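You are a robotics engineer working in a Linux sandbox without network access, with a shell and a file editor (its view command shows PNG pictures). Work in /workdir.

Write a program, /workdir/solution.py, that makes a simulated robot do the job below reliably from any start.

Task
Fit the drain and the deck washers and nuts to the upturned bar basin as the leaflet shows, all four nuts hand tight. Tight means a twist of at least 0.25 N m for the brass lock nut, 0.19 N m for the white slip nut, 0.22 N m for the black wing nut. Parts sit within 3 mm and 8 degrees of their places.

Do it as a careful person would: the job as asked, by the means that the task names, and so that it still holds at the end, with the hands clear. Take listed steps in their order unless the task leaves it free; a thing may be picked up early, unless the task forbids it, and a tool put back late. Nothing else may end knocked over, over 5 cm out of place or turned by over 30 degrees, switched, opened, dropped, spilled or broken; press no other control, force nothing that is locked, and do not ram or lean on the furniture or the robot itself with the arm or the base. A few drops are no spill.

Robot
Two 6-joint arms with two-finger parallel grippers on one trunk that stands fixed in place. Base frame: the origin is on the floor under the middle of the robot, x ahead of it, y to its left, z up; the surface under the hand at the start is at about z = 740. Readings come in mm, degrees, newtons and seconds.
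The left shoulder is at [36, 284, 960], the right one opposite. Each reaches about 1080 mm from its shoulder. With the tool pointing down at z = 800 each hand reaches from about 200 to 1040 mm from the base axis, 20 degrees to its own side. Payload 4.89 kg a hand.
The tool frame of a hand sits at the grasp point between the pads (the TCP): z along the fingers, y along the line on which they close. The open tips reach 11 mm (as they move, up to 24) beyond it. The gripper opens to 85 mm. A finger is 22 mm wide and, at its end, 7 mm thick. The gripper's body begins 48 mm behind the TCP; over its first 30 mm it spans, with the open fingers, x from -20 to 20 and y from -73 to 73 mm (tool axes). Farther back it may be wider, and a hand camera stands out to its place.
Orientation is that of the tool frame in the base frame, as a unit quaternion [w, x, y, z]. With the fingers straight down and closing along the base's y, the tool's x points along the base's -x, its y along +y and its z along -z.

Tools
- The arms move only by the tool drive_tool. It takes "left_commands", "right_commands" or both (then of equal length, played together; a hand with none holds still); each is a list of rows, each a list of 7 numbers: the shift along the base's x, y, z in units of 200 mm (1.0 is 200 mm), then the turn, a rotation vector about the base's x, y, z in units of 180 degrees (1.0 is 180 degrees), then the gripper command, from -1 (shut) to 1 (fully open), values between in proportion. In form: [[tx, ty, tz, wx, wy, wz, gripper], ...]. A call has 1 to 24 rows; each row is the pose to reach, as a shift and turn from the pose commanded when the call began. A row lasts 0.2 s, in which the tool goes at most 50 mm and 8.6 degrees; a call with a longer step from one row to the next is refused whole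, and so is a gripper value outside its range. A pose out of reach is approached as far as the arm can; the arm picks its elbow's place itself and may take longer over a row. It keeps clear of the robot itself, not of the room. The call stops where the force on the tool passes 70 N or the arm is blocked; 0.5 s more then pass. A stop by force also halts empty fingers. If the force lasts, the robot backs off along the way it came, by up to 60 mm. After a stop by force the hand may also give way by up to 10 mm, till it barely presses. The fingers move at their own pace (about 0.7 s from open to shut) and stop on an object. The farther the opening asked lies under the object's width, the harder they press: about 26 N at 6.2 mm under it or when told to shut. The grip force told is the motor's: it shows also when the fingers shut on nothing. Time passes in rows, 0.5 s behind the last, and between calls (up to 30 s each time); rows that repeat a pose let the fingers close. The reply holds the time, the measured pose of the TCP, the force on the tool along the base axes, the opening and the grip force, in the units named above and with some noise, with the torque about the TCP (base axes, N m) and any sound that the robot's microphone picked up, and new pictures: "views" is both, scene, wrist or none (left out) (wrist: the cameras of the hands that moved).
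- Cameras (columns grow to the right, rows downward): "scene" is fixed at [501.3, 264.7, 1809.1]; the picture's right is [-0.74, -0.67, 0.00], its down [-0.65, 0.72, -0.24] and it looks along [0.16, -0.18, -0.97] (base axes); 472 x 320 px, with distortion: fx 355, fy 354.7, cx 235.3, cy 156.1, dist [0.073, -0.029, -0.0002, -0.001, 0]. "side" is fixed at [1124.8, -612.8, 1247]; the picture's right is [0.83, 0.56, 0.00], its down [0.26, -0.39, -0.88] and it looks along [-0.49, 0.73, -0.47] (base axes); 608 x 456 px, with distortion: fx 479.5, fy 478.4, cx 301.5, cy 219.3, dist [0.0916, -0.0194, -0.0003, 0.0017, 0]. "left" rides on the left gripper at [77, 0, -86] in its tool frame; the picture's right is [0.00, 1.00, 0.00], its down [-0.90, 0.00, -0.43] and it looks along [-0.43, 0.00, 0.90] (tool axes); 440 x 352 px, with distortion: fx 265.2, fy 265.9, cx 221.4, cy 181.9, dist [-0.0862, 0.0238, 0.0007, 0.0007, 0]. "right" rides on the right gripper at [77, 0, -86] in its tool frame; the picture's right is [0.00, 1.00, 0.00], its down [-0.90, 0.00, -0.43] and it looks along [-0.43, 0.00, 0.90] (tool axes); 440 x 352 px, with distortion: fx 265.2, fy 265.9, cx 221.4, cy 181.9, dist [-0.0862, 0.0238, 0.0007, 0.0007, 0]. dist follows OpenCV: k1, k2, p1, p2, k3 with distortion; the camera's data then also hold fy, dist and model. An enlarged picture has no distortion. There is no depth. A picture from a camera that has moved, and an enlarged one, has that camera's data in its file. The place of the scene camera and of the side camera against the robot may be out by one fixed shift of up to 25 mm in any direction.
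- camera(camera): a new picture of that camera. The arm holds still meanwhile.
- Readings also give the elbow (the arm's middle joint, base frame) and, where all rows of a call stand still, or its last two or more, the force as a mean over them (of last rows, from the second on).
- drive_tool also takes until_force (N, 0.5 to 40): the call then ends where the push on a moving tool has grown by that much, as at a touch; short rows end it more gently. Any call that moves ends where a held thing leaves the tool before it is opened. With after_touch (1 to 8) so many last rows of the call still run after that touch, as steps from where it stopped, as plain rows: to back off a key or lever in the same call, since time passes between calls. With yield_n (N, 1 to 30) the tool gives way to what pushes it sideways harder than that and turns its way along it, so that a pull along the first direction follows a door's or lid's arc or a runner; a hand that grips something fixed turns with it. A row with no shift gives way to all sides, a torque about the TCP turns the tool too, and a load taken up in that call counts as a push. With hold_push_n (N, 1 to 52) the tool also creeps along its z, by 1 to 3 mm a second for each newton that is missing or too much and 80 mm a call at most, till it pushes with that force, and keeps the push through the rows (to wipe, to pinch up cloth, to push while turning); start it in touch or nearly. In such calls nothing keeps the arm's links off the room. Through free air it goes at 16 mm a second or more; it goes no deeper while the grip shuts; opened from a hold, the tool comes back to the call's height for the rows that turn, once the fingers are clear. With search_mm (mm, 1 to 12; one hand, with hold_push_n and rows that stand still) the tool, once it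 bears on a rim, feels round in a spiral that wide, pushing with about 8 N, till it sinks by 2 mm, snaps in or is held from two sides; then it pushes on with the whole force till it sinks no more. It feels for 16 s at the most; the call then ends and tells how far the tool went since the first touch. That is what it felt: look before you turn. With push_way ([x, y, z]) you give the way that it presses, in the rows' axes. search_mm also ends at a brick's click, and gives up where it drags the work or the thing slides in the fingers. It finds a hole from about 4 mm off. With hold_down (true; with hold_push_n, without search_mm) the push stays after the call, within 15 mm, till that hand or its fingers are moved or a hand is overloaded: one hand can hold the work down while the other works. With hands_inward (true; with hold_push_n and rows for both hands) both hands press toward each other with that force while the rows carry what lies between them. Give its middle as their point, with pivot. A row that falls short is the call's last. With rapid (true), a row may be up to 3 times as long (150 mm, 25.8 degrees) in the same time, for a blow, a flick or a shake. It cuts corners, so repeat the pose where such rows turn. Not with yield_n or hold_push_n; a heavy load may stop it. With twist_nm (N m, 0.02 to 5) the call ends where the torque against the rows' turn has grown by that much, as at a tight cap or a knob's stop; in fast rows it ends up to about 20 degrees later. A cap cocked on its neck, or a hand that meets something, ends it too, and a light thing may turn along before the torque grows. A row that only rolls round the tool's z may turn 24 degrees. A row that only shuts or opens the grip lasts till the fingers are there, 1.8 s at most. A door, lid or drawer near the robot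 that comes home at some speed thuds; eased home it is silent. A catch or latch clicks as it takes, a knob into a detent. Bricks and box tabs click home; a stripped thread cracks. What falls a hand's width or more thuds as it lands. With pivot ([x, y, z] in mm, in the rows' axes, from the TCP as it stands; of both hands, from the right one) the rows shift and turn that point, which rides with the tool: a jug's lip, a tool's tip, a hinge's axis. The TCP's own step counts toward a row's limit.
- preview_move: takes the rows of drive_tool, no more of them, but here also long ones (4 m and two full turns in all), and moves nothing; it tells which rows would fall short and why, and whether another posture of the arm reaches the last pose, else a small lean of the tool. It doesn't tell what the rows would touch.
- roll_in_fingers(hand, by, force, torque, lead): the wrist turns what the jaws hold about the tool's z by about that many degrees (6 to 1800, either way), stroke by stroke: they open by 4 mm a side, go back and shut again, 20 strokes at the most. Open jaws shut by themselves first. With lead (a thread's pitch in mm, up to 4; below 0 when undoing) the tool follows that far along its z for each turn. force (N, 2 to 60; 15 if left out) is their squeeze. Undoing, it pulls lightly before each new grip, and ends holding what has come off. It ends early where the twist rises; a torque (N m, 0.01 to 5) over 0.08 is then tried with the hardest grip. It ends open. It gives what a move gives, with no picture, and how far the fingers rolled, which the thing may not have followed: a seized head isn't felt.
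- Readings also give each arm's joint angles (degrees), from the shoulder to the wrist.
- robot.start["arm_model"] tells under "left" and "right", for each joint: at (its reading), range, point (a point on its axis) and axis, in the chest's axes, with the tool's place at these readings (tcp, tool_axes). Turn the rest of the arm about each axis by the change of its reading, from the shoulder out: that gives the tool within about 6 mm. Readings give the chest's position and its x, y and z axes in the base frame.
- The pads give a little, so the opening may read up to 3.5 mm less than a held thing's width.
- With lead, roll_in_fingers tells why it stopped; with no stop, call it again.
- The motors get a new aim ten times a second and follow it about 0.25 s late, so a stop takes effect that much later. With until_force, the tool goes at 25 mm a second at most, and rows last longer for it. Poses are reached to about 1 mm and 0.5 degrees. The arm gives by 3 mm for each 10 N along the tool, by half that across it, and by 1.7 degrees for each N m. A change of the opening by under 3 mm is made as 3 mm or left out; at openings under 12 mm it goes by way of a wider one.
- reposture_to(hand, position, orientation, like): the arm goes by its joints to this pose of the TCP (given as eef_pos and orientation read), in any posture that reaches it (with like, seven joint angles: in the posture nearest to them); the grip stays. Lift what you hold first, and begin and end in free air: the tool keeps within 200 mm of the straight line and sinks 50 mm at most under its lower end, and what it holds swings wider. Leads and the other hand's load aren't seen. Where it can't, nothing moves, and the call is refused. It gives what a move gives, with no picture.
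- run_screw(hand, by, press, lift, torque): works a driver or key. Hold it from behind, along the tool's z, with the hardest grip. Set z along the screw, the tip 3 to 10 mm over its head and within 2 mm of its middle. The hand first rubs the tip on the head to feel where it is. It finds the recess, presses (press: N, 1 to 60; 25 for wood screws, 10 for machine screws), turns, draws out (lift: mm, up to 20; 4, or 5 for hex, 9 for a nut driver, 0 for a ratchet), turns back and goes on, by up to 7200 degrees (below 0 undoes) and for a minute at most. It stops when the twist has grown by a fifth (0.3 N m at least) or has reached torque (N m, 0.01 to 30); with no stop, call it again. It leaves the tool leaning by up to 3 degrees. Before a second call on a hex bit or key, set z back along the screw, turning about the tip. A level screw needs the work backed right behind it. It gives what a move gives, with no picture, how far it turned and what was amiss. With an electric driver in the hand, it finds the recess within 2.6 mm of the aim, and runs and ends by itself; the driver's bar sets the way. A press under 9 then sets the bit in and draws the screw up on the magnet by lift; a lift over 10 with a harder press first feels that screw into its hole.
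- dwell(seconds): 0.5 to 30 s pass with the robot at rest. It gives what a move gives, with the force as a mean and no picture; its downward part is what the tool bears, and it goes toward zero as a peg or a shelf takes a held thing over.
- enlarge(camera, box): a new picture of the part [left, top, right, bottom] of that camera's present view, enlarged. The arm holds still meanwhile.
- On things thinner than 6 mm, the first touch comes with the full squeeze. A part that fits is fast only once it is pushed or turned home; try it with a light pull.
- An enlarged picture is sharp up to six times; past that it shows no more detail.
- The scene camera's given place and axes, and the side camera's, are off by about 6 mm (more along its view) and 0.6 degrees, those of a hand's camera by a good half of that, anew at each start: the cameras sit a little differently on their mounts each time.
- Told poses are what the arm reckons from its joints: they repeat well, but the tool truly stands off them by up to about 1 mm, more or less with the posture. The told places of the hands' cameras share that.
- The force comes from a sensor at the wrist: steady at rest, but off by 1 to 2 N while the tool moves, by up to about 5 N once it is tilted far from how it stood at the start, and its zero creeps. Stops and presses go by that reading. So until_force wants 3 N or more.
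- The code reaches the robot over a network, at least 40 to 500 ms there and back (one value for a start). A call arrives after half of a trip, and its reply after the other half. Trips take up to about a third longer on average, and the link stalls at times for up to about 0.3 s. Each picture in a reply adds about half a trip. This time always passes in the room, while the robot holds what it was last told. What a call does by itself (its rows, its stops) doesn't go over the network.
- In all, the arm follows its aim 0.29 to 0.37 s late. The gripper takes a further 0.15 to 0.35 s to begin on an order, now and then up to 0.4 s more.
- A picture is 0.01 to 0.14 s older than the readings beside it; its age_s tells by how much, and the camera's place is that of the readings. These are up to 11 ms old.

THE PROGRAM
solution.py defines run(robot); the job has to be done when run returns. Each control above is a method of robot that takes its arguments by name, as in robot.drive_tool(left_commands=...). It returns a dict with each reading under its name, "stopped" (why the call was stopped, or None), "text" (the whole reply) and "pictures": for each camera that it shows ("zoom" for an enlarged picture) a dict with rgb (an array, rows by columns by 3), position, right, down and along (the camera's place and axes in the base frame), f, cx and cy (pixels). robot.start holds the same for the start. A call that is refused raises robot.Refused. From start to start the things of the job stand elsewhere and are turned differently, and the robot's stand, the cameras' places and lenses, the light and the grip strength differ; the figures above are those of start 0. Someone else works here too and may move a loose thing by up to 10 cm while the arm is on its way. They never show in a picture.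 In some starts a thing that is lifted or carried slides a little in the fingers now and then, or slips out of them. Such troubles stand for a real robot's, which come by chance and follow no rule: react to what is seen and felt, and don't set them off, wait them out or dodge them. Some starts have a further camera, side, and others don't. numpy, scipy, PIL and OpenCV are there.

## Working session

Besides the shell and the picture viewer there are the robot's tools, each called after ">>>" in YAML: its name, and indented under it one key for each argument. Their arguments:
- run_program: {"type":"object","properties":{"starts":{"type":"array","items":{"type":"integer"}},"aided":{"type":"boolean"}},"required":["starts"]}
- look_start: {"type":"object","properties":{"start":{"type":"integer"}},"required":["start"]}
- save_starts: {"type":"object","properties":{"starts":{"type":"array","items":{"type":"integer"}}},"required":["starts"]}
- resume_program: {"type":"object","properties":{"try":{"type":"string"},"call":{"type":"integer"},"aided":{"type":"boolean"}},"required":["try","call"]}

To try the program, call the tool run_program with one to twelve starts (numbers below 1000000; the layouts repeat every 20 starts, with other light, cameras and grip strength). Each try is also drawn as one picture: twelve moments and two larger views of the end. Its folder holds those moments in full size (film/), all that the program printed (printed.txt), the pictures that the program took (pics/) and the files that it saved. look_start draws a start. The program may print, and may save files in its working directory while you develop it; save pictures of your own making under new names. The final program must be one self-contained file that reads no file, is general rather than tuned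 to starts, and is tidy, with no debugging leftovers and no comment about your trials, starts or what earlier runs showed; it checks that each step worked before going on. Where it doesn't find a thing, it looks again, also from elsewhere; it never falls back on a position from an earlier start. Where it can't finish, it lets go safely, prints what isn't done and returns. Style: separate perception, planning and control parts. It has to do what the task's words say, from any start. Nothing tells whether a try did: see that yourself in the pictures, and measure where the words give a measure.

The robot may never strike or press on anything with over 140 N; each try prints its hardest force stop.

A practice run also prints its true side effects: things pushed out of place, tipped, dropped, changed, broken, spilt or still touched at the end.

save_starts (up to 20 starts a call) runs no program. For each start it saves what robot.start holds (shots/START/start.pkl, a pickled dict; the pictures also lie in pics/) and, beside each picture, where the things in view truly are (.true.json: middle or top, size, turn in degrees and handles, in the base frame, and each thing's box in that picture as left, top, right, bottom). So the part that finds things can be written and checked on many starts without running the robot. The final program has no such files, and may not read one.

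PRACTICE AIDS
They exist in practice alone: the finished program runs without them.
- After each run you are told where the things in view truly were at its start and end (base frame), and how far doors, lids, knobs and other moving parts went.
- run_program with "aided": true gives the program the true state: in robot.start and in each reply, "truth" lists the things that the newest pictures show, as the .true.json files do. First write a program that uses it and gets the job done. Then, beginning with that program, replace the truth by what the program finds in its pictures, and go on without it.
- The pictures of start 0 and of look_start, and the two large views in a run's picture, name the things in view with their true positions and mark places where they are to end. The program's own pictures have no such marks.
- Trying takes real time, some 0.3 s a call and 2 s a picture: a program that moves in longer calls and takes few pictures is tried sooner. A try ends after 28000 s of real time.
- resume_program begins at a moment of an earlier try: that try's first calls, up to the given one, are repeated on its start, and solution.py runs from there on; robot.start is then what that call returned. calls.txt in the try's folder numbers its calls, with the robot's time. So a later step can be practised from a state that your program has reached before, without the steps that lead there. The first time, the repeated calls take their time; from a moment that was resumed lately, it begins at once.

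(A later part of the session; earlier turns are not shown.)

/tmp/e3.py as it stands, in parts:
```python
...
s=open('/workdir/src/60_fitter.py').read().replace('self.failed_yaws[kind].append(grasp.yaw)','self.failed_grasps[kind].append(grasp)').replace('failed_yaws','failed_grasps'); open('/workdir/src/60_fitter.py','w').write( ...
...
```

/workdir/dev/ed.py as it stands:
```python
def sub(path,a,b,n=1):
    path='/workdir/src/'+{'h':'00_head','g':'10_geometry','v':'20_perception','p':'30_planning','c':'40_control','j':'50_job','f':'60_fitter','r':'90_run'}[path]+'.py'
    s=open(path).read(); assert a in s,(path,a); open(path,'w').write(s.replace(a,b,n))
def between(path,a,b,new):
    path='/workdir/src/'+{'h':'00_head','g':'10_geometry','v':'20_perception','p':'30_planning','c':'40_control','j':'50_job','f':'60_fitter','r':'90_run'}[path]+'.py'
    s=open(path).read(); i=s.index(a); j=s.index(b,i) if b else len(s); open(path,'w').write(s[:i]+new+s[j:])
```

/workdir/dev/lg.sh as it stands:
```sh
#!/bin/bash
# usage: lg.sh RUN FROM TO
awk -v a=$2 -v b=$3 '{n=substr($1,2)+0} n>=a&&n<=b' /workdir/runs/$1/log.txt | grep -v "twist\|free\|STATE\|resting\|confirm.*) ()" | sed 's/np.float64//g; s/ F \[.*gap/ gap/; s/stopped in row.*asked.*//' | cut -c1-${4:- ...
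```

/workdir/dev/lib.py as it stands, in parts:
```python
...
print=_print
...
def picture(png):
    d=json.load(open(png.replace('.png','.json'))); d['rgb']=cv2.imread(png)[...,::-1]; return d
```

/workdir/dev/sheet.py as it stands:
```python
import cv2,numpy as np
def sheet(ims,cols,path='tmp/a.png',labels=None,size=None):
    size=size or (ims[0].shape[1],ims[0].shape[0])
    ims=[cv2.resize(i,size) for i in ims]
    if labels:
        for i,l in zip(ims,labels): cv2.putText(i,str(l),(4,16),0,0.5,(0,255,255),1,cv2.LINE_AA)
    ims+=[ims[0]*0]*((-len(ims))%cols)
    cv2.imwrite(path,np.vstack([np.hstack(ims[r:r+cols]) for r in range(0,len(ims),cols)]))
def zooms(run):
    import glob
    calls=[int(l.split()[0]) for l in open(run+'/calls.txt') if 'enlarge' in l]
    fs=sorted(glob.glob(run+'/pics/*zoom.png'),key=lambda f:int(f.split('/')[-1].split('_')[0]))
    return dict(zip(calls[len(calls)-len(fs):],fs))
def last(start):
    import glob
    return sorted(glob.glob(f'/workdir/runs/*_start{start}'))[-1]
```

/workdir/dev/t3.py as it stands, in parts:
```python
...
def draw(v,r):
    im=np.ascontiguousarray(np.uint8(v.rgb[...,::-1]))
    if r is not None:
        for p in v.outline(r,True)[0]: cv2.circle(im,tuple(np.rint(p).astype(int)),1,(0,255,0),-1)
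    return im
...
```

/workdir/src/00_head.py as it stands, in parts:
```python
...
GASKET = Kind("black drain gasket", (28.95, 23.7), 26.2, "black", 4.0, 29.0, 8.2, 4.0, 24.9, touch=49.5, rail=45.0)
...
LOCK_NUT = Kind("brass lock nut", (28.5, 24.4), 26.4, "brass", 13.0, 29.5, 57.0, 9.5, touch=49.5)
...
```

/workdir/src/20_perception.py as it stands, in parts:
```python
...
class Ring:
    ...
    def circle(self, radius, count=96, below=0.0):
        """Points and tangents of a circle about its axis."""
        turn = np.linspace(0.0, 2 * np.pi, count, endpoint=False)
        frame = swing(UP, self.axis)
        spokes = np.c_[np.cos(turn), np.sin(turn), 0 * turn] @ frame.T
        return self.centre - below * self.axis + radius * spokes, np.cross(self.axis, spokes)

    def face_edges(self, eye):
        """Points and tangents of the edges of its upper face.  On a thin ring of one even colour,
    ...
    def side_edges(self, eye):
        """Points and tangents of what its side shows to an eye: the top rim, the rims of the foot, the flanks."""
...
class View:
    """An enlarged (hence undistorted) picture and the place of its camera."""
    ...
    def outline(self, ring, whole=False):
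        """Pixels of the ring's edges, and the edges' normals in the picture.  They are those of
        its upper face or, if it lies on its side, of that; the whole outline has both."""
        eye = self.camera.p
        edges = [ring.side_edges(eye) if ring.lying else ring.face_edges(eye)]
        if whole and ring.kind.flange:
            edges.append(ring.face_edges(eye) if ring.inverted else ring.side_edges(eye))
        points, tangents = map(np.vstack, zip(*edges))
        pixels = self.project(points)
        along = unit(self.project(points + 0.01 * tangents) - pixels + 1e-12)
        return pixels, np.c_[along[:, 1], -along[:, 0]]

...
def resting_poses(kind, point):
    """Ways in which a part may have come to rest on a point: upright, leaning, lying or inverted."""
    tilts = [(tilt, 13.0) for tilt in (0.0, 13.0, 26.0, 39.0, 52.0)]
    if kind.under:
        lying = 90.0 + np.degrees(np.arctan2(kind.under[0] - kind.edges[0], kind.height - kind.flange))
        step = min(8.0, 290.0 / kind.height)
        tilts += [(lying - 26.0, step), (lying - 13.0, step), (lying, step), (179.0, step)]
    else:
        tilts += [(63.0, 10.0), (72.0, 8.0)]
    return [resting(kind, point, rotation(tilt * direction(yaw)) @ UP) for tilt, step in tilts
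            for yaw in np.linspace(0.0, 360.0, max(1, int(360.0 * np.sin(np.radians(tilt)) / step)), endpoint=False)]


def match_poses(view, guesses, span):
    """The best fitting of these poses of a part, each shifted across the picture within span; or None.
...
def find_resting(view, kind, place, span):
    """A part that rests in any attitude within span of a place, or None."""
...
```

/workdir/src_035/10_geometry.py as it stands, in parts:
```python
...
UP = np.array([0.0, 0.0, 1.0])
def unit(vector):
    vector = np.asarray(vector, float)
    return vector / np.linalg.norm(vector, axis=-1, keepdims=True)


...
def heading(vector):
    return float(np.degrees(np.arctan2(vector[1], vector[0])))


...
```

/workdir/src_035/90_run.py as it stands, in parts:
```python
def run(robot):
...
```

View /workdir/tmp/a.png

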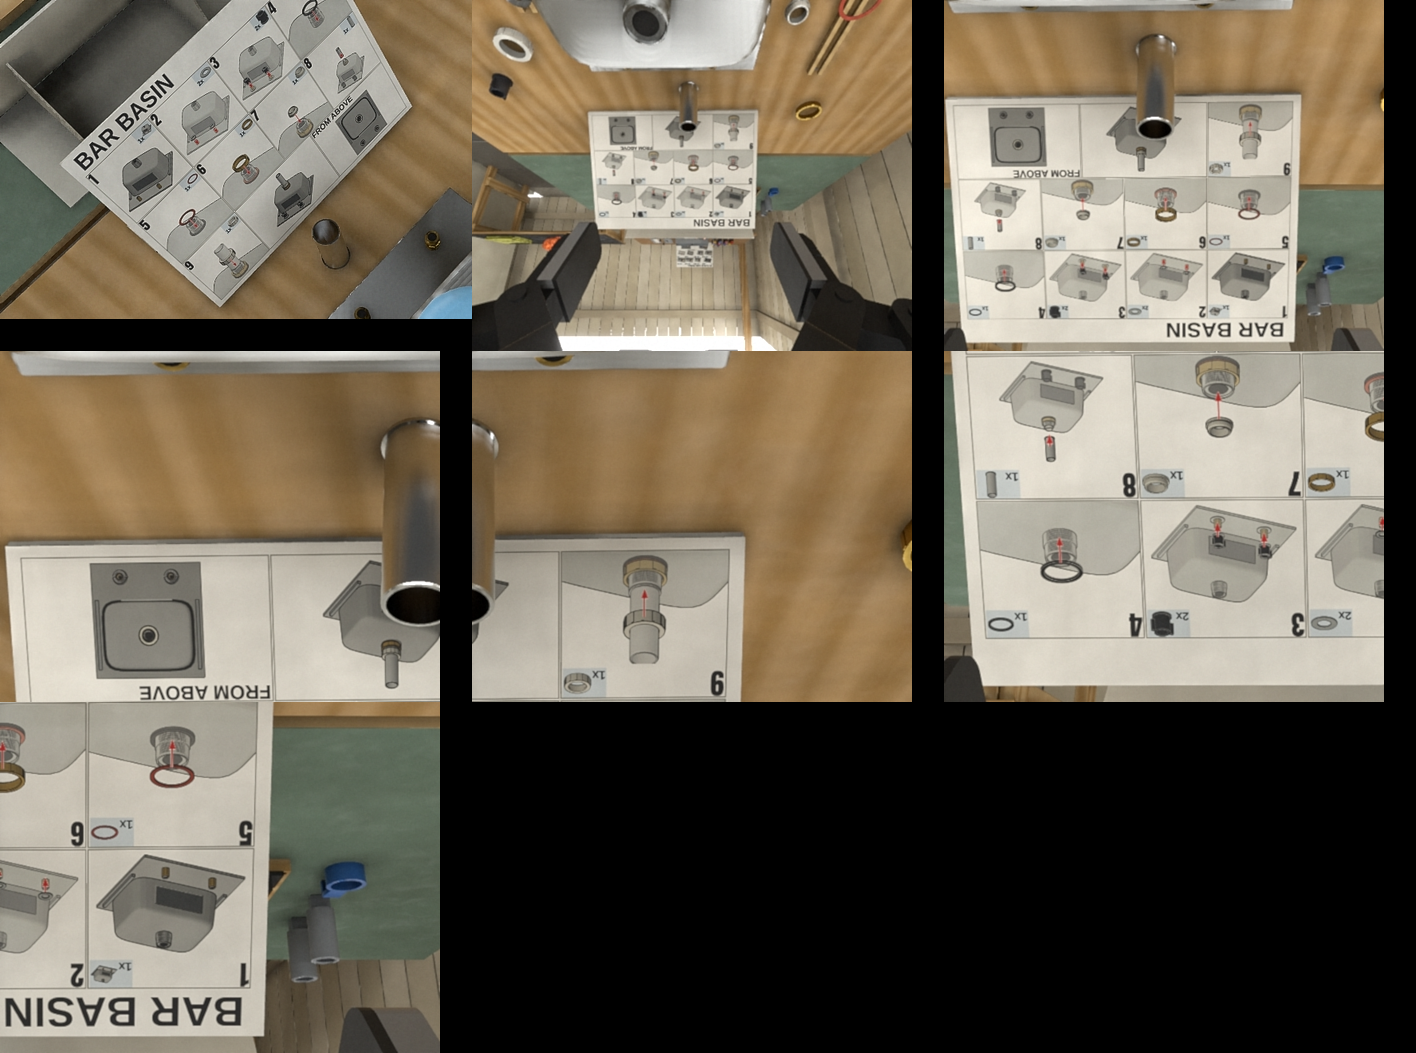

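```bash
cd /workdir; cp -r src src_041; cat dev/lib.py; cat dev/pics.py; dev/lg.sh 040_start502 690 730; echo; dev/lg.sh 040_start506 748 775; cat dev/t16.py
```

```text
import sys,glob,pickle,time,json,base64
exec(''.join(open(f).read() for f in sorted(glob.glob('/workdir/src/[0-8]*.py')))+open('/workdir/dev/dbg.py').read())
from sheet import sheet
print=_print
def debug(*a): _print(*map(_fmt,a))
class Fake:
    Refused=Exception
    start=None
def load(path):
    global STATE
    STATE=base64.b64encode(open(path,'rb').read())
    return make(Fake())
def picture(png):
    d=json.load(open(png.replace('.png','.json'))); d['rgb']=cv2.imread(png)[...,::-1]; return d
import sys
from sheet import *
# usage: pics.py START:call,call ... [COLS]
items=[];cols=4
for a in sys.argv[1:]:
    if ':' not in a: cols=int(a); continue
    s,cs=a.split(':'); run=last(s) if '_' not in s else '/workdir/runs/'+s; z=zooms(run)
    for c in cs.split(','):
        if '-' in c: lo,hi=map(int,c.split('-')); items+=[(f'{s} {k}',z[k]) for k in z if lo<=k<=hi]
        else: k=max(k for k in z if k<=int(c)); items.append((f'{s} {k}',z[k]))
cols=min(cols,len(items)); w=min(440,1584//cols)
sheet([cv2.imread(f) for _,f in items],cols,path='/workdir/tmp/a.png',labels=[l for l,_ in items],size=(w,w*4//5))
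[692 1599s] PRINT Trying again: test slip brass lock nut [27.8 26.7 25.6].
[695 1619s] inspect [853.5 -80.8 868. ] right
[697 1623s] inspect [853.5 -80.8 868. ] right
[703 1638s] inspect [865.9 -55.6 868. ] right
[706 1648s] inspect [865.9 -55.6 868. ] right
[709 1650s] confirm ((white slip nut, 0.67), (chrome tailpiece, 0.51)) ((white slip nut, [903.9 -63.5 776.3], 2.11, 0.59))
[711 1659s] inspect [870.1 -66.7 868. ] right
[714 1668s] inspect [870.1 -66.7 868. ] right
[717 1671s] confirm ((white slip nut, 0.65), (chrome tailpiece, 0.52)) ((white slip nut, [900.8 -34.4 776.4], 0.35, 0.56))
[719 1677s] inspect [888.9 -52.1 868. ] right
[721 1680s] inspect [888.9 -52.1 868. ] right
[723 1684s] inspect [ 731.1 -281.7  740. ] right
[725 1686s] inspect [ 731.1 -281.7  740. ] right
[728 1689s] confirm ((white slip nut, 0.66), (chrome tailpiece, 0.53)) ((white slip nut, [901.2 -34.3 776.3], 0.31, 0.57))
[730 1695s] inspect [888.8 -52.1 868. ] right

[750 1680s] PRINT Trying again: test slip brass lock nut [-8.4 28.7 13.3].
[752 1696s] round post (([-2.6  0.3  0.4], 0.23, False), ([-2.5  0.1  2.1], 0.23, False))
[754 1698s] round post (([-0.2  2.  -0.9], 0.16, False), ([-1.   2.3  3.9], 0.17, False))
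[756 1702s] round post (([-1.3 -1.9 -0. ], 0.27, False), ([-2.1 -2.   3.1], 0.20, False))
[756 1702s] on post None
[759 1710s] inspect [714.6 -64.9 868. ] right
[761 1713s] inspect [714.6 -64.9 868. ] right
[765 1718s] confirm ((white slip nut, 0.56), (chrome tailpiece, 0.45)) ((white slip nut, [765.  -96.1 774.4], 1.84, 0.58))
[767 1723s] inspect [707.6 -44.9 868. ] right
[769 1726s] inspect [707.6 -44.9 868. ] right
[772 1730s] confirm ((white slip nut, 0.65), (chrome tailpiece, 0.53)) ((white slip nut, [760.4 -52.5 774.3], 0.96, 0.56))
[774 1735s] inspect [707.5 -47.  868. ] right
from lib import *
from sheet import *
from t3 import draw
import re,lib
lib.debug=lambda *a:None
ims=[];labs=[]
def go(run,calls,i):
    log=open(f'../runs/{run}/log.txt').read(); z=zooms('../runs/'+run); st=LEAFLET[i]
    num=lambda s:np.array([float(x) for x in s.split()])
    cor={m[1]:num(m[2]) for m in re.finditer(r'calibrated (\w+) [^\[]*\[([^\]]*)\]',log)}
    for k in calls:
        m=[m for m in re.finditer(r'\[(\d+) \d+s\] post [^\[]*\[([^\]]*)\] \(\[([^\]]*)\]',log) if int(m[1])<k][-1]; P=num(m[2])+num(m[3])
        side=[m[2] for m in re.finditer(r'\[(\d+) \d+s\] hover [a-z ]+ (left|right)',log) if int(m[1])<k][-1]
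        g=Ring(st.kind,np.r_[P[:2],740+st.seat+st.kind.height+(8.5 if st.twist else 0)])
        v=View(picture(z[k]),cor[side]); r=ring_round_post(v,g,min(P[2],g.centre[2]+26)); ims.append(draw(v,r)); labs.append(f'{run[-3:]} {k} {st.kind.name[:9]}')
        print(run,k,st.kind.name,r and (r.centre-g.centre,round(r.tilt),round(r.support,2)))
go('037_start416',[429],4);go('037_start418',[405],4);go('037_start411',[410,414],4);go('039_start504',[638,640],4)
go('037_start416',[462],5);go('037_start418',[437],5);go('037_start411',[495,497],5);go('037_start411',[495,497,499],4)
go('037_start416',[511],6);go('037_start416',[768],9);go('037_start418',[655],9)
sheet(ims,6,path='../tmp/a.png',labels=labs,size=(264,211))
```

```bash
cd /workdir/dev; python3 pics.py 040_start502:695,697,703,706,711,714 040_start506:759,761,767,769 040_start508:792-805 4; ./lg.sh 040_start508 790 830 | head -30; cat t15.py | head -40; grep -n "def draw" -A12 t3.py
```

```text
[791 1766s] PRINT Trying again: test slip white tailpiece washer [-4.2 -8.1 14.7].
[793 1780s] on post ([-3.9 -8.7  3.8], 0.56, 0.92)
[795 1781s] inspect [666.7 154.7 868. ] left
[797 1785s] inspect [666.7 154.7 868. ] left
[804 1796s] confirm ((white slip nut, 0.54), (chrome tailpiece, 0.53)) ((white slip nut, [768.3 128.9 756.6], 1.58, 0.56))
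[819 1828s] inspect [659.1 -80.1 740. ] right
[821 1832s] inspect [659.1 -80.1 740. ] right
from lib import *
from sheet import *
from t3 import draw
import re,lib
ims=[];labs=[]
def go(run,calls,kind):
    log=open(f'../runs/{run}/log.txt').read(); z=zooms('../runs/'+run)
    num=lambda s:np.array([float(x) for x in s.split()])
    cor={m[1]:num(m[2]) for m in re.finditer(r'calibrated (\w+) [^\[]*\[([^\]]*)\]',log)}
    pl={int(m[1]):(num(m[2]),m[3]) for m in re.finditer(r'\[(\d+) \d+s\] inspect \[([^\]]*)\] (\w+)',log)}
    for k in calls:
        v=View(picture(z[k]),cor[pl[k][1]]); t=time.time(); r=find_resting(v,kind,pl[k][0]+2*UP,35.); ims.append(draw(v,r)); labs.append(f'{run[-3:]} {k} {time.time()-t:.1f}s')
go('039_start514',[138,140,145,147,151,153],DECK_WASHER); go('039_start504',[109,111],DECK_WASHER); go('039_start504',[680,682],RED_RING); go('039_start504',[680,682],GASKET)
sheet(ims,4,path='../tmp/a.png',labels=labs,size=(396,316))
23:def draw(v,r):
24-    im=np.ascontiguousarray(np.uint8(v.rgb[...,::-1]))
25-    if r is not None:
26-        for p in v.outline(r,True)[0]: cv2.circle(im,tuple(np.rint(p).astype(int)),1,(0,255,0),-1)
27-    return im
28-def main(find,only=None):
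29-    ims,labs=[],[]; good=[]; debug0=debug
30-    for start,calls,kind,P,tilt,head in CASES:
31-        if only and kind not in only: continue
32-        get=views(start)
33-        for k in calls:
34-            v,pl=get(k); t=time.time(); r=find(v,kind,pl); t=time.time()-t
35-            ok=(r is None) if P is None else r is not None and flat_distance(r.middle,P)<6 and abs(r.tilt-tilt)<9 and (head is None or abs(wrap(heading(r.axis)-head))<8)
```

View /workdir/tmp/a.png

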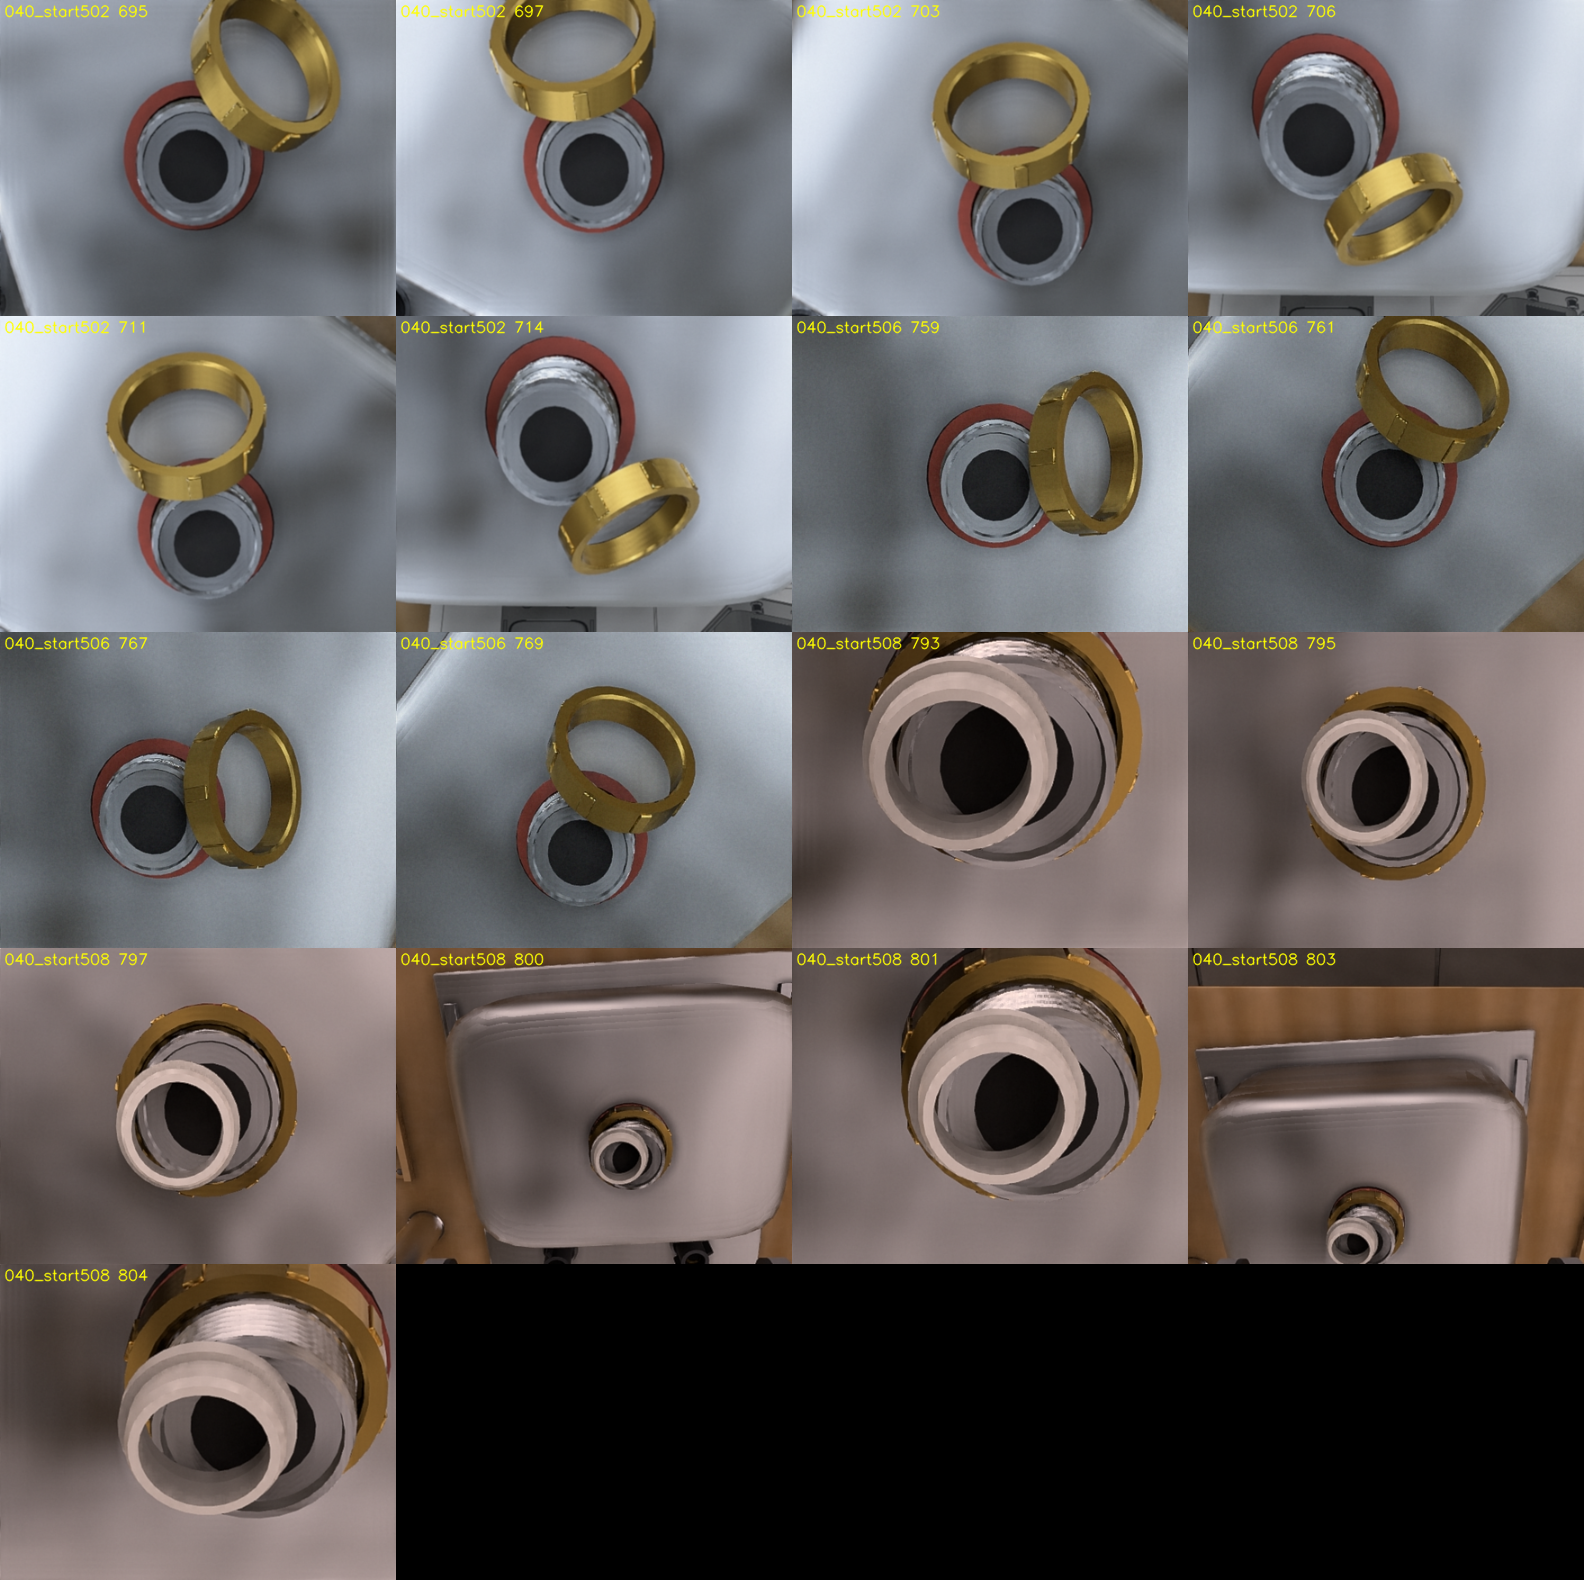

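```bash
cd /workdir/dev; cat > t17.py <<'EOF'
from lib import *
from sheet import *
from t3 import draw
import re,lib
lib.debug=lambda *a:None
ims=[];labs=[]
def go(run,calls,kind,span=50.):
    log=open(f'../runs/{run}/log.txt').read(); z=zooms('../runs/'+run)
    num=lambda s:np.array([float(x) for x in s.split()])
    cor={m[1]:num(m[2]) for m in re.finditer(r'calibrated (\w+) [^\[]*\[([^\]]*)\]',log)}
    pl={int(m[1]):(num(m[2]),m[3]) for m in re.finditer(r'\[(\d+) \d+s\] inspect \[([^\]]*)\] (\w+)',log)}
    for k in calls:
        v=View(picture(z[k]),cor[pl[k][1]]); t=time.time(); r=find_resting(v,kind,pl[k][0]+2*UP,span); t=time.time()-t
        r0=r or match_poses(v,resting_poses(kind,pl[k][0]+2*UP),span)
        print(run,k,f'{t:.1f}s',r is not None,r0 and (r0.middle,round(r0.tilt),round(heading(r0.axis)),round(r0.support,2)))
        ims.append(draw(v,r0)); labs.append(f'{run[-3:]} {k}')
if __name__=='__main__':
    go('040_start502',[695,697,703,706,711,714],LOCK_NUT); go('040_start506',[759,761,767,769],LOCK_NUT)
    sheet(ims,5,path='../tmp/a.png',labels=labs,size=(310,248))
EOF
python3 t17.py; grep -n "truly\|lock" ../runs/040_start502/printed.txt | head; grep -n "def face_edges" -A12 ../src/20_perception.py
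```

```text
040_start502 695 1.1s False (array([884.8, -50.3, 903.1]), 68, -153, 0.24)
040_start502 697 1.2s False (array([856.3, -75.9, 894.8]), 36, -8, 0.28)
040_start502 703 1.1s False (array([886.8, -52.1, 894.4]), 41, 41, 0.5)
040_start502 706 1.1s False (array([883.3, -54.3, 887.4]), 28, 30, 0.28)
040_start502 711 1.1s False (array([886.5, -51.8, 893.2]), 41, 38, 0.52)
040_start502 714 0.9s False (array([883.3, -54.7, 885.3]), 26, 33, 0.26)
040_start506 759 1.0s False (array([715.1, -64.2, 889. ]), 20, 128, 0.41)
040_start506 761 1.1s False (array([715.1, -62. , 888.6]), 27, -27, 0.42)
040_start506 767 1.0s False (array([703.4, -26.3, 895.8]), 41, 100, 0.45)
040_start506 769 1.0s False (array([703.7, -20.4, 891.1]), 43, -82, 0.41)
6:[692] Trying again: test slip brass lock nut [27.8 26.7 25.6].
7:[1085] Stopping the brass lock nut was not found
54:    def face_edges(self, eye):
55-        """Points and tangents of the edges of its upper face.  On a thin ring of one even colour,
56-        a wall that faces the eye shows its lower edge and not its upper."""
57-        radii, below = (self.kind.under, self.kind.height) if self.inverted else (self.kind.edges, 0.0)
58-        points, tangents = map(np.vstack, zip(*[self.circle(radius, below=below) for radius in radii]))
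59-        if self.kind.rail and self.kind.tint != "steel":
60-            outward = np.repeat([1.0, -1.0], len(points) // 2)
61-            facing = outward * (np.cross(tangents, self.axis) * unit(eye - points)).sum(axis=1)
62-            points = points - np.clip(facing / 0.02, 0.0, 1.0)[:, None] * self.kind.height * self.axis
63-        return points, tangents
64-
65-    def side_edges(self, eye):
66-        """Points and tangents of what its side shows to an eye: the top rim, the rims of the foot, the flanks."""
```

View /workdir/tmp/a.png

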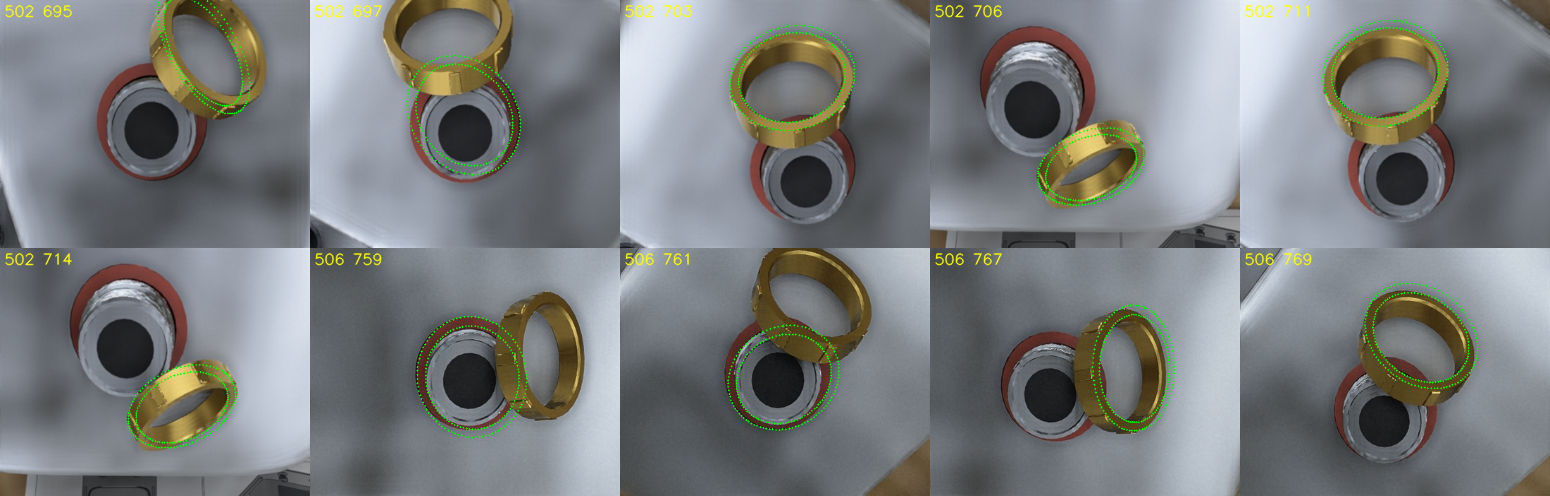

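```bash
cd /workdir/dev; python3 - <<'EOF'
from ed import *
between('v','    def face_edges(self, eye):','    def side_edges(self, eye):','''    def face_edges(self, eye, plain=False):
        """Points and tangents of the edges of its upper face.  On a plain ring, such as a thin one of
        one even colour, a wall that faces the eye shows its lower edge and not its upper."""
        radii, below = (self.kind.under, self.kind.height) if self.inverted else (self.kind.edges, 0.0)
        points, tangents = map(np.vstack, zip(*[self.circle(radius, below=below) for radius in radii]))
        if plain or self.kind.rail and self.kind.tint != "steel":
            outward = np.repeat([1.0, -1.0], len(points) // 2)
            facing = outward * (np.cross(tangents, self.axis) * unit(eye - points)).sum(axis=1)
            points = points - np.clip(facing / 0.02, 0.0, 1.0)[:, None] * self.kind.height * self.axis
        return points, tangents

''')
sub('v','''            edges.append(ring.face_edges(eye) if ring.inverted else ring.side_edges(eye))
''','''            edges.append(ring.face_edges(eye) if ring.inverted else ring.side_edges(eye))
        elif whole and ring.kind.height > 10.0 and not ring.lying and not ring.inverted:
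            edges.append(ring.face_edges(eye, plain=True))
''')
EOF
python3 t17.py; sed -n 1,22p t3.py; sed -n 36,60p t3.py; cat t7.py
```

```text
040_start502 695 1.9s False (array([854.7, -77.2, 888.3]), 33, -12, 0.27)
040_start502 697 2.0s False (array([854.3, -75.9, 897.3]), 53, -8, 0.21)
040_start502 703 2.0s False (array([886.8, -52.1, 894.3]), 41, 41, 0.42)
040_start502 706 1.5s False (array([885.2, -51.9, 903.1]), 60, 55, 0.23)
040_start502 711 2.1s False (array([886.5, -51.8, 892.9]), 41, 38, 0.42)
040_start502 714 1.7s False (array([882.9, -54.4, 891.8]), 41, 43, 0.29)
040_start506 759 1.1s True (array([705.1, -27.9, 891.3]), 47, 104, 0.88)
040_start506 761 1.5s False (array([715.6, -63.5, 888.3]), 27, -66, 0.33)
040_start506 767 1.8s False (array([703.4, -26.4, 895.7]), 41, 100, 0.4)
040_start506 769 1.7s False (array([704.7, -25.6, 890.7]), 40, 103, 0.38)
from lib import *
from sheet import *
import re
W,T,S,TW=WING_NUT,TAILPIECE,SLIP_NUT,TAIL_WASHER
CASES=[(303,[107,111],W,(908,338,757),95,-87),(303,[137,141,153,158,173,177],W,(903.5,335.5,757),95,-89),(305,[100,104,114],W,(900,125,757),95,0),
(307,[97,101],W,(720,334,760),80,-75),(307,[121],W,(621,510,757),95,180),(307,[146,151],W,(651,447,757),95,-39),(307,[168,173],W,(653,449,757),95,-40),
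(309,[105,109],W,(939,430,756),95,117),(309,[146,150],W,(868,454,757),95,-175),(310,[130,134],W,(626,380,757),95,-177),(310,[150,154],W,(732,447,757),95,165),
(312,[97,105,131,197,205,210],W,(646,-40,765),42,180),(314,[129,133],W,(886,-287,757),95,78),(316,[114,119],W,(647,386,757),95,-164),(316,[186],W,(720,369,758),0,None),
(303,[225,230],T,(727,-304,760),91,11),(307,[195,200],T,(887,-279,760),91,-17),(307,[257,261],T,(712,-289,760),91,-63),(309,[206,210,214,218],T,(947,-165,760),91,-5),
(310,[362,436],T,(667,-183,773),90,173),(310,[493,497],T,(694,-348,760),91,-35),(312,[307,312],T,(572,-152,760),91,117),(312,[352,357],T,(546,-148,760),91,153),
(314,[231,235],T,(825,-445,760),91,78),(314,[259],T,(770,-395,790),180,None),(314,[314,318],T,(746,-489,760),91,-105),(316,[262,267],T,(714,-309,760),91,17),
(305,[267,271,314,330,334,348,352,403,407],T,None,0,None),(303,[128,130],W,None,0,None),(307,[141],W,None,0,None),(312,[99,107],W,None,0,None),
(314,[478,504],S,(770,-468,748),180,None),(309,[296,309],TW,(518,297,746),180,None)]
def views(start):
    run=f'../runs/027_start{start}'; log=open(run+'/log.txt').read(); z=zooms(run)
    num=lambda s:np.array([float(x) for x in s.split()])
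    cor={m[1]:num(m[2]) for m in re.finditer(r'calibrated (\w+) [^\[]*\[([^\]]*)\]',log)}
    places={int(m[1]):num(m[2]) for m in re.finditer(r'\[(\d+) \d+s\] inspect \[([^\]]*)\]',log)}
    def get(k):
        p=picture(z[k]); pl=places[k]; side='left' if pl[1]>0 else 'right'
        return View(p,cor[side]),pl
    return get
            if ok and r is not None: good.append(f'{r.support:.2f}')
            if not ok:
                print(start,k,kind.name,P,tilt,head,'->',r and (r.middle,round(r.tilt),round(heading(r.axis)),round(r.support,2)),round(t,1)); ims.append(draw(v,r)); labs.append(f'{start} {k}')
    print(*good,round(t,1))
    if ims: sheet(ims[:20],5,path='../tmp/a.png',labels=labs,size=(316,252))
if __name__=='__main__':
    import lib; lib.debug=lambda *a:None
    def find(v,kind,pl):
        r=match_poses(v,resting_poses(kind,pl+3*UP),35.)
        if r is not None and kind is T and r.toppled and not r.inverted: r=flange_last(v,r)
        return r
    main(find)
from t3 import *
import lib,sys
lib.debug=lambda *a:None
if len(sys.argv)>1: main(lambda v,kind,pl: find_resting(v,kind,pl+2*UP,35.))
else:
  for run,calls,P in [('024_start203',[15,56],(707,479)),('024_start207',[15,545],(548,405)),('027_start303',[15,358,362,367,377,386],(706,477)),('027_start312',[439,443],(554,398)),('027_start303',[359,382],(668,347))]:
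    z=zooms('../runs/'+run); log=open(f'../runs/{run}/log.txt').read()
    cor=np.array([float(x) for x in re.search(r'calibrated left [^\[]*\[([^\]]*)\]',log)[1].split()])
    for k in calls:
        v=View(picture(z[k]),cor); r=find_resting(v,TW if P[0]!=668 else T,np.array([P[0]+4,P[1]-3,744.]),18.)
        print(run,k,r and (r.middle,round(r.tilt),round(heading(r.axis)),round(r.support,2)))
```

View /workdir/tmp/a.png

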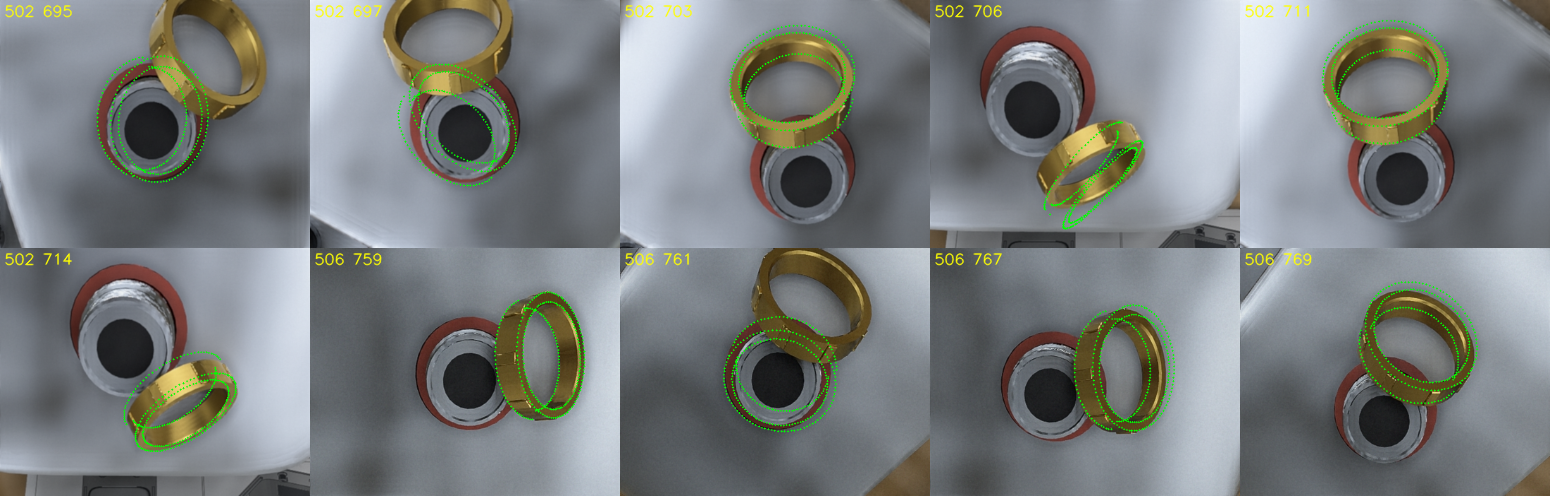

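```bash
cd /workdir/dev; python3 - <<'EOF'
from ed import *
sub('v','''    tilts = [(tilt, 13.0) for tilt in (0.0, 13.0, 26.0, 39.0, 52.0)]
''','''    steep = (39.0, 52.0) if kind.flange else np.arange(33.0, 60.0 if kind.under else 76.0, 6.0)
    tilts = [(tilt, 13.0) for tilt in (0.0, 13.0, 26.0)] + [(tilt, 13.0 if kind.flange else 8.0) for tilt in steep]
''')
sub('v','''    else:
        tilts += [(63.0, 10.0), (72.0, 8.0)]
''','')
EOF
python3 t17.py; python3 t7.py a; python3 t15.py;  ./lg.sh 040_start504 548 600 | head -40
```

```text
040_start502 695 3.3s False (array([854.7, -76.4, 889.3]), 27, 132, 0.33)
040_start502 697 3.1s False (array([857.2, -77.3, 893.8]), 41, -34, 0.26)
040_start502 703 1.9s True (array([885.2, -52.7, 890.6]), 45, 38, 0.84)
040_start502 706 1.8s True (array([886., -53., 890.]), 45, 38, 0.81)
040_start502 711 1.8s True (array([885.1, -52.7, 890.4]), 45, 38, 0.8)
040_start502 714 2.4s True (array([885.5, -53.2, 889.9]), 45, 38, 0.78)
040_start506 759 2.3s True (array([705.1, -27.9, 891.4]), 47, 104, 0.88)
040_start506 761 2.2s True (array([705. , -27.7, 891.5]), 47, 104, 0.77)
040_start506 767 3.0s True (array([705.2, -28.1, 891.1]), 47, 104, 0.82)
040_start506 769 2.0s True (array([705.3, -27.9, 891.2]), 47, 104, 0.78)
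303 137 black wing nut (903.5, 335.5, 757) 95 -89 -> None 1.5
312 131 black wing nut (646, -40, 765) 42 180 -> None 1.8
310 436 chrome tailpiece (667, -183, 773) 90 173 -> (array([ 667.4, -184.5,  780.2]), 112, 173, 0.41) 2.5
0.73 0.79 0.71 0.67 0.81 0.73 0.80 0.81 0.81 0.73 0.71 0.71 0.64 0.81 0.77 0.81 0.72 0.62 0.61 0.72 0.68 0.85 0.76 0.83 0.68 0.79 0.84 0.82 0.80 0.86 0.82 0.67 0.79 0.79 0.76 0.48 0.46 0.52 0.54 0.55 0.55 0.51 0.50 0.49 0.49 0.51 0.52 0.52 0.41 0.47 0.45 0.44 0.52 0.50 0.92 0.49 0.52 0.48 0.44 0.88 0.90 0.93 0.91 0.9
resting steel deck washer ([679.   22.  768.1], 69.30, -144.55, 0.85)
resting steel deck washer ([679.2  21.6 767. ], 69.13, -144.48, 0.84)
resting steel deck washer ([679.2  22.1 767.8], 69.28, -144.46, 0.86)
resting steel deck washer ([679.5  21.9 767.9], 69.25, -144.47, 0.85)
resting steel deck washer ([679.2  21.8 768.7], 69.35, -144.45, 0.84)
resting steel deck washer ([679.5  21.8 767.9], 69.32, -144.40, 0.83)
resting steel deck washer ([659.  123.2 765.7], 52.57, -10.38, 0.90)
resting steel deck washer ([658.9 123.6 765.7], 52.78, -10.32, 0.85)
resting red friction ring ([807.1  94.3 895.5], 69.36, 123.36, 0.80)
resting red friction ring ([806.8  94.7 896.1], 69.09, 123.33, 0.82)
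resting black drain gasket ([823.6  85.2 898.8], 58.36, 47.83, 0.52)
resting black drain gasket ([824.1  85.4 894.6], 59.06, 49.21, 0.81)
[549 1311s] PRINT Trying again: test slip black drain gasket [-3.  17.4 24.3].
[551 1320s] round post (([ 2.2 -0.1  1.1], 0.32, False), ([ 1.8 -0.1  3.9], 0.27, True), ([2.8 0.6 7.8], 0.34, True), ([ 2.3 -0.2 12.2], 0.27, True), ([ 2.1  1.  15.8], 0
[553 1324s] round post (([ 0.   2.2 -0.2], 0.24, True), ([2.  0.4 4.5], 0.30, True), ([1.7 0.7 8.4], 0.34, True), ([ 1.  -1.4  9.1], 0.29, True), ([ 0.1 -1.2 12.5], 0.33,
[555 1328s] round post (([ 0.2  0.5 -0.3], 0.28, True), ([0.  0.2 1.9], 0.29, True), ([-0.2 -0.3  6.6], 0.28, True), ([ 1.6  1.8 13.2], 0.29, False), ([ 1.4  2.6 14.7], 0
[555 1328s] on post None
[557 1330s] inspect [816.1  75.9 868. ] left
[561 1336s] confirm ((black drain gasket, 0.82)) ((black drain gasket, [814.5  89.8 895.2], 58.98, 0.83), (black drain gasket, [814.5  89.8 895.2], 58.98, 0.83))
[563 1345s] inspect [814.7  88.1 868. ] left
[563 1345s] aside black drain gasket [815.   90.4 900.2] 54.68 96.94 left Grasp(yaw=(10.0), pitch=0.0, opening=15.2, shallow=3.0, cost=(3.141375506881976))
[570 1370s] down False -2.5 p [816.1  92.7 931.8] yaw 12.49 gap 15.70 
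[573 1375s] PRINT Trying again: the fingers missed the black drain gasket.
[575 1386s] round post (([1.6 0.1 1. ], 0.28, True), ([1.3 0.  3.9], 0.33, False), ([ 2.1  0.6 10.2], 0.32, False), ([ 2.7  0.4 11.9], 0.29, True), ([ 1.1  0.7 15.9], 0.3
[577 1390s] round post (([ 0.6  2.4 -1.2], 0.25, True), ([2.5 0.3 3.3], 0.28, True), ([2.3 0.5 6.1], 0.28, True), ([ 1.5 -2.  11.7], 0.34, True), ([ 0.4  0.8 15.7], 0.35,
[579 1394s] round post (([ 0.4  0.6 -2.5], 0.32, False), ([1.1 1.4 4.5], 0.34, False), ([-0.3  0.3  5.5], 0.33, False), ([-1.8 -0.8 11.4], 0.30, True), ([ 1.3  2.7 13.4],
[579 1394s] on post None
[581 1396s] inspect [816.1  75.9 868. ] left
[585 1402s] confirm ((black drain gasket, 0.84)) ((black drain gasket, [814.4  89.7 895.1], 59.06, 0.84), (black drain gasket, [814.4  89.7 895. ], 59.05, 0.84))
[587 1412s] inspect [814.6  88.  868. ] left
[587 1412s] aside black drain gasket [814.8  90.2 900.5] 54.71 98.18 left Grasp(yaw=(10.0), pitch=0.0, opening=15.2, shallow=3.0, cost=(6.637564806625564))
[594 1436s] down False -2.5 p [815.5  92.4 932.1] yaw 11.20 gap 15.70 
[597 1441s] PRINT Trying again: the fingers missed the black drain gasket.
[599 1453s] round post (([1.9 0.4 0.6], 0.26, True), ([1.5 0.4 3.7], 0.31, True), ([ 0.6 -0.3  6.2], 0.26, True), ([ 2.7  0.4 12.6], 0.29, False), ([ 2.5  0.7 15.1], 0.26
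```

```bash
cd /workdir/dev; python3 - <<'EOF'
from t17 import *
go('040_start504',[557,563,581,587],GASKET,35.)
EOF
./lg.sh 040_start511 95 125 | cut -c1-220 | head -20; ./lg.sh 040_start514 548 640 | grep -v "round post" | cut -c1-200 | head -30
```

```text
040_start504 557 0.9s True (array([814.7,  88.4, 894.1]), 59, 97, 0.82)
040_start504 563 0.8s True (array([814.5,  88.5, 894.4]), 59, 97, 0.84)
040_start504 581 0.8s True (array([814.5,  88.3, 894.1]), 59, 99, 0.84)
040_start504 587 0.9s True (array([814.4,  88.3, 894.4]), 59, 98, 0.88)
[95 186s] PRINT Trying again: test slip steel deck washer [  8.1 -16.2  16.4].
[105 216s] on post None
[108 225s] inspect [684.8   0.5 748. ] left
[114 241s] inspect [694.1 -14.  748. ] right
[114 241s] PRINT Trying again: no way was found to take the steel deck washer.
[119 255s] inspect [694.1 -14.3 748. ] right
[119 255s] PRINT Trying again: no way was found to take the steel deck washer.
[123 268s] inspect [694.2 -14.4 748. ] right
[123 268s] PRINT Trying again: no way was found to take the steel deck washer.
[548 1257s] PRINT Trying again: test slip black drain gasket [42.4  2.1 13.3].
[550 1274s] inspect [846.  -63.6 868. ] right
[552 1278s] inspect [846.  -63.6 868. ] right
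[557 1289s] confirm ((white tailpiece washer, 0.44)) ((white tailpiece washer, [1138.    69.2  762.7], 39.63, 0.71))
[560 1306s] inspect [892.5 -67.7 868. ] right
[564 1315s] confirm ((chrome tailpiece, 0.60), (white slip nut, 0.51)) ((white slip nut, [903.7 -63.4 786.9], 0.25, 0.56))
[567 1326s] inspect [846.  -63.6 868. ] right
[569 1330s] inspect [846.  -63.6 868. ] right
[574 1346s] inspect [ 918.7 -170.5  868. ] right
[577 1355s] inspect [ 918.7 -170.5  868. ] right
[582 1364s] confirm ((white tailpiece washer, 0.43)) ((white tailpiece washer, [1126.    67.1  773.1], 39.54, 0.71))
[585 1380s] inspect [894.  -67.4 868. ] right
[588 1386s] confirm ((chrome tailpiece, 0.59), (white slip nut, 0.57)) ((white slip nut, [903.1 -63.5 786.8], 0.38, 0.58))
[591 1397s] inspect [846.  -63.6 868. ] right
[593 1401s] inspect [846.  -63.6 868. ] right
[596 1407s] confirm ((chrome tailpiece, 0.59), (white slip nut, 0.54)) ((white slip nut, [903.2 -63.7 785.9], 0.54, 0.58))
[598 1407s] confirm ((chrome tailpiece, 0.59), (white slip nut, 0.58)) ((white slip nut, [903.2 -63.7 786. ], 0.34, 0.59))
[603 1426s] confirm ((white tailpiece washer, 0.44)) ((white tailpiece washer, [1141.1   66.7  760.8], 39.39, 0.74))
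[606 1443s] inspect [893.7 -67.7 868. ] right
[609 1449s] confirm ((chrome tailpiece, 0.59), (white slip nut, 0.58)) ((white slip nut, [903.2 -63.4 786.5], 0.26, 0.58))
[612 1460s] inspect [846.  -63.6 868. ] right
[614 1464s] inspect [846.  -63.6 868. ] right
[617 1470s] confirm ((chrome tailpiece, 0.59), (white slip nut, 0.53)) ((white slip nut, [903.4 -63.5 786. ], 0.39, 0.59))
[619 1470s] confirm ((white slip nut, 0.59), (chrome tailpiece, 0.58)) ((white slip nut, [903.4 -63.6 786.1], 0.52, 0.59))
[621 1470s] confirm ((chrome tailpiece, 0.59), (white slip nut, 0.55)) ((white slip nut, [903.1 -63.6 786.6], 0.16, 0.60))
[624 1489s] confirm ((white slip nut, 0.64), (chrome tailpiece, 0.53)) ((white slip nut, [890.8  -9.9 777.1], 0.52, 0.55))
[626 1499s] inspect [889.5 -61.7 868. ] right
[629 1506s] confirm ((chrome tailpiece, 0.60), (white slip nut, 0.55)) ((white slip nut, [905.6 -64.3 786.3], 0.22, 0.58))
[631 1514s] inspect [883.8 -63.9 868. ] right
[631 1514s] PRINT Trying again: no way was found to take the black drain gasket.
```

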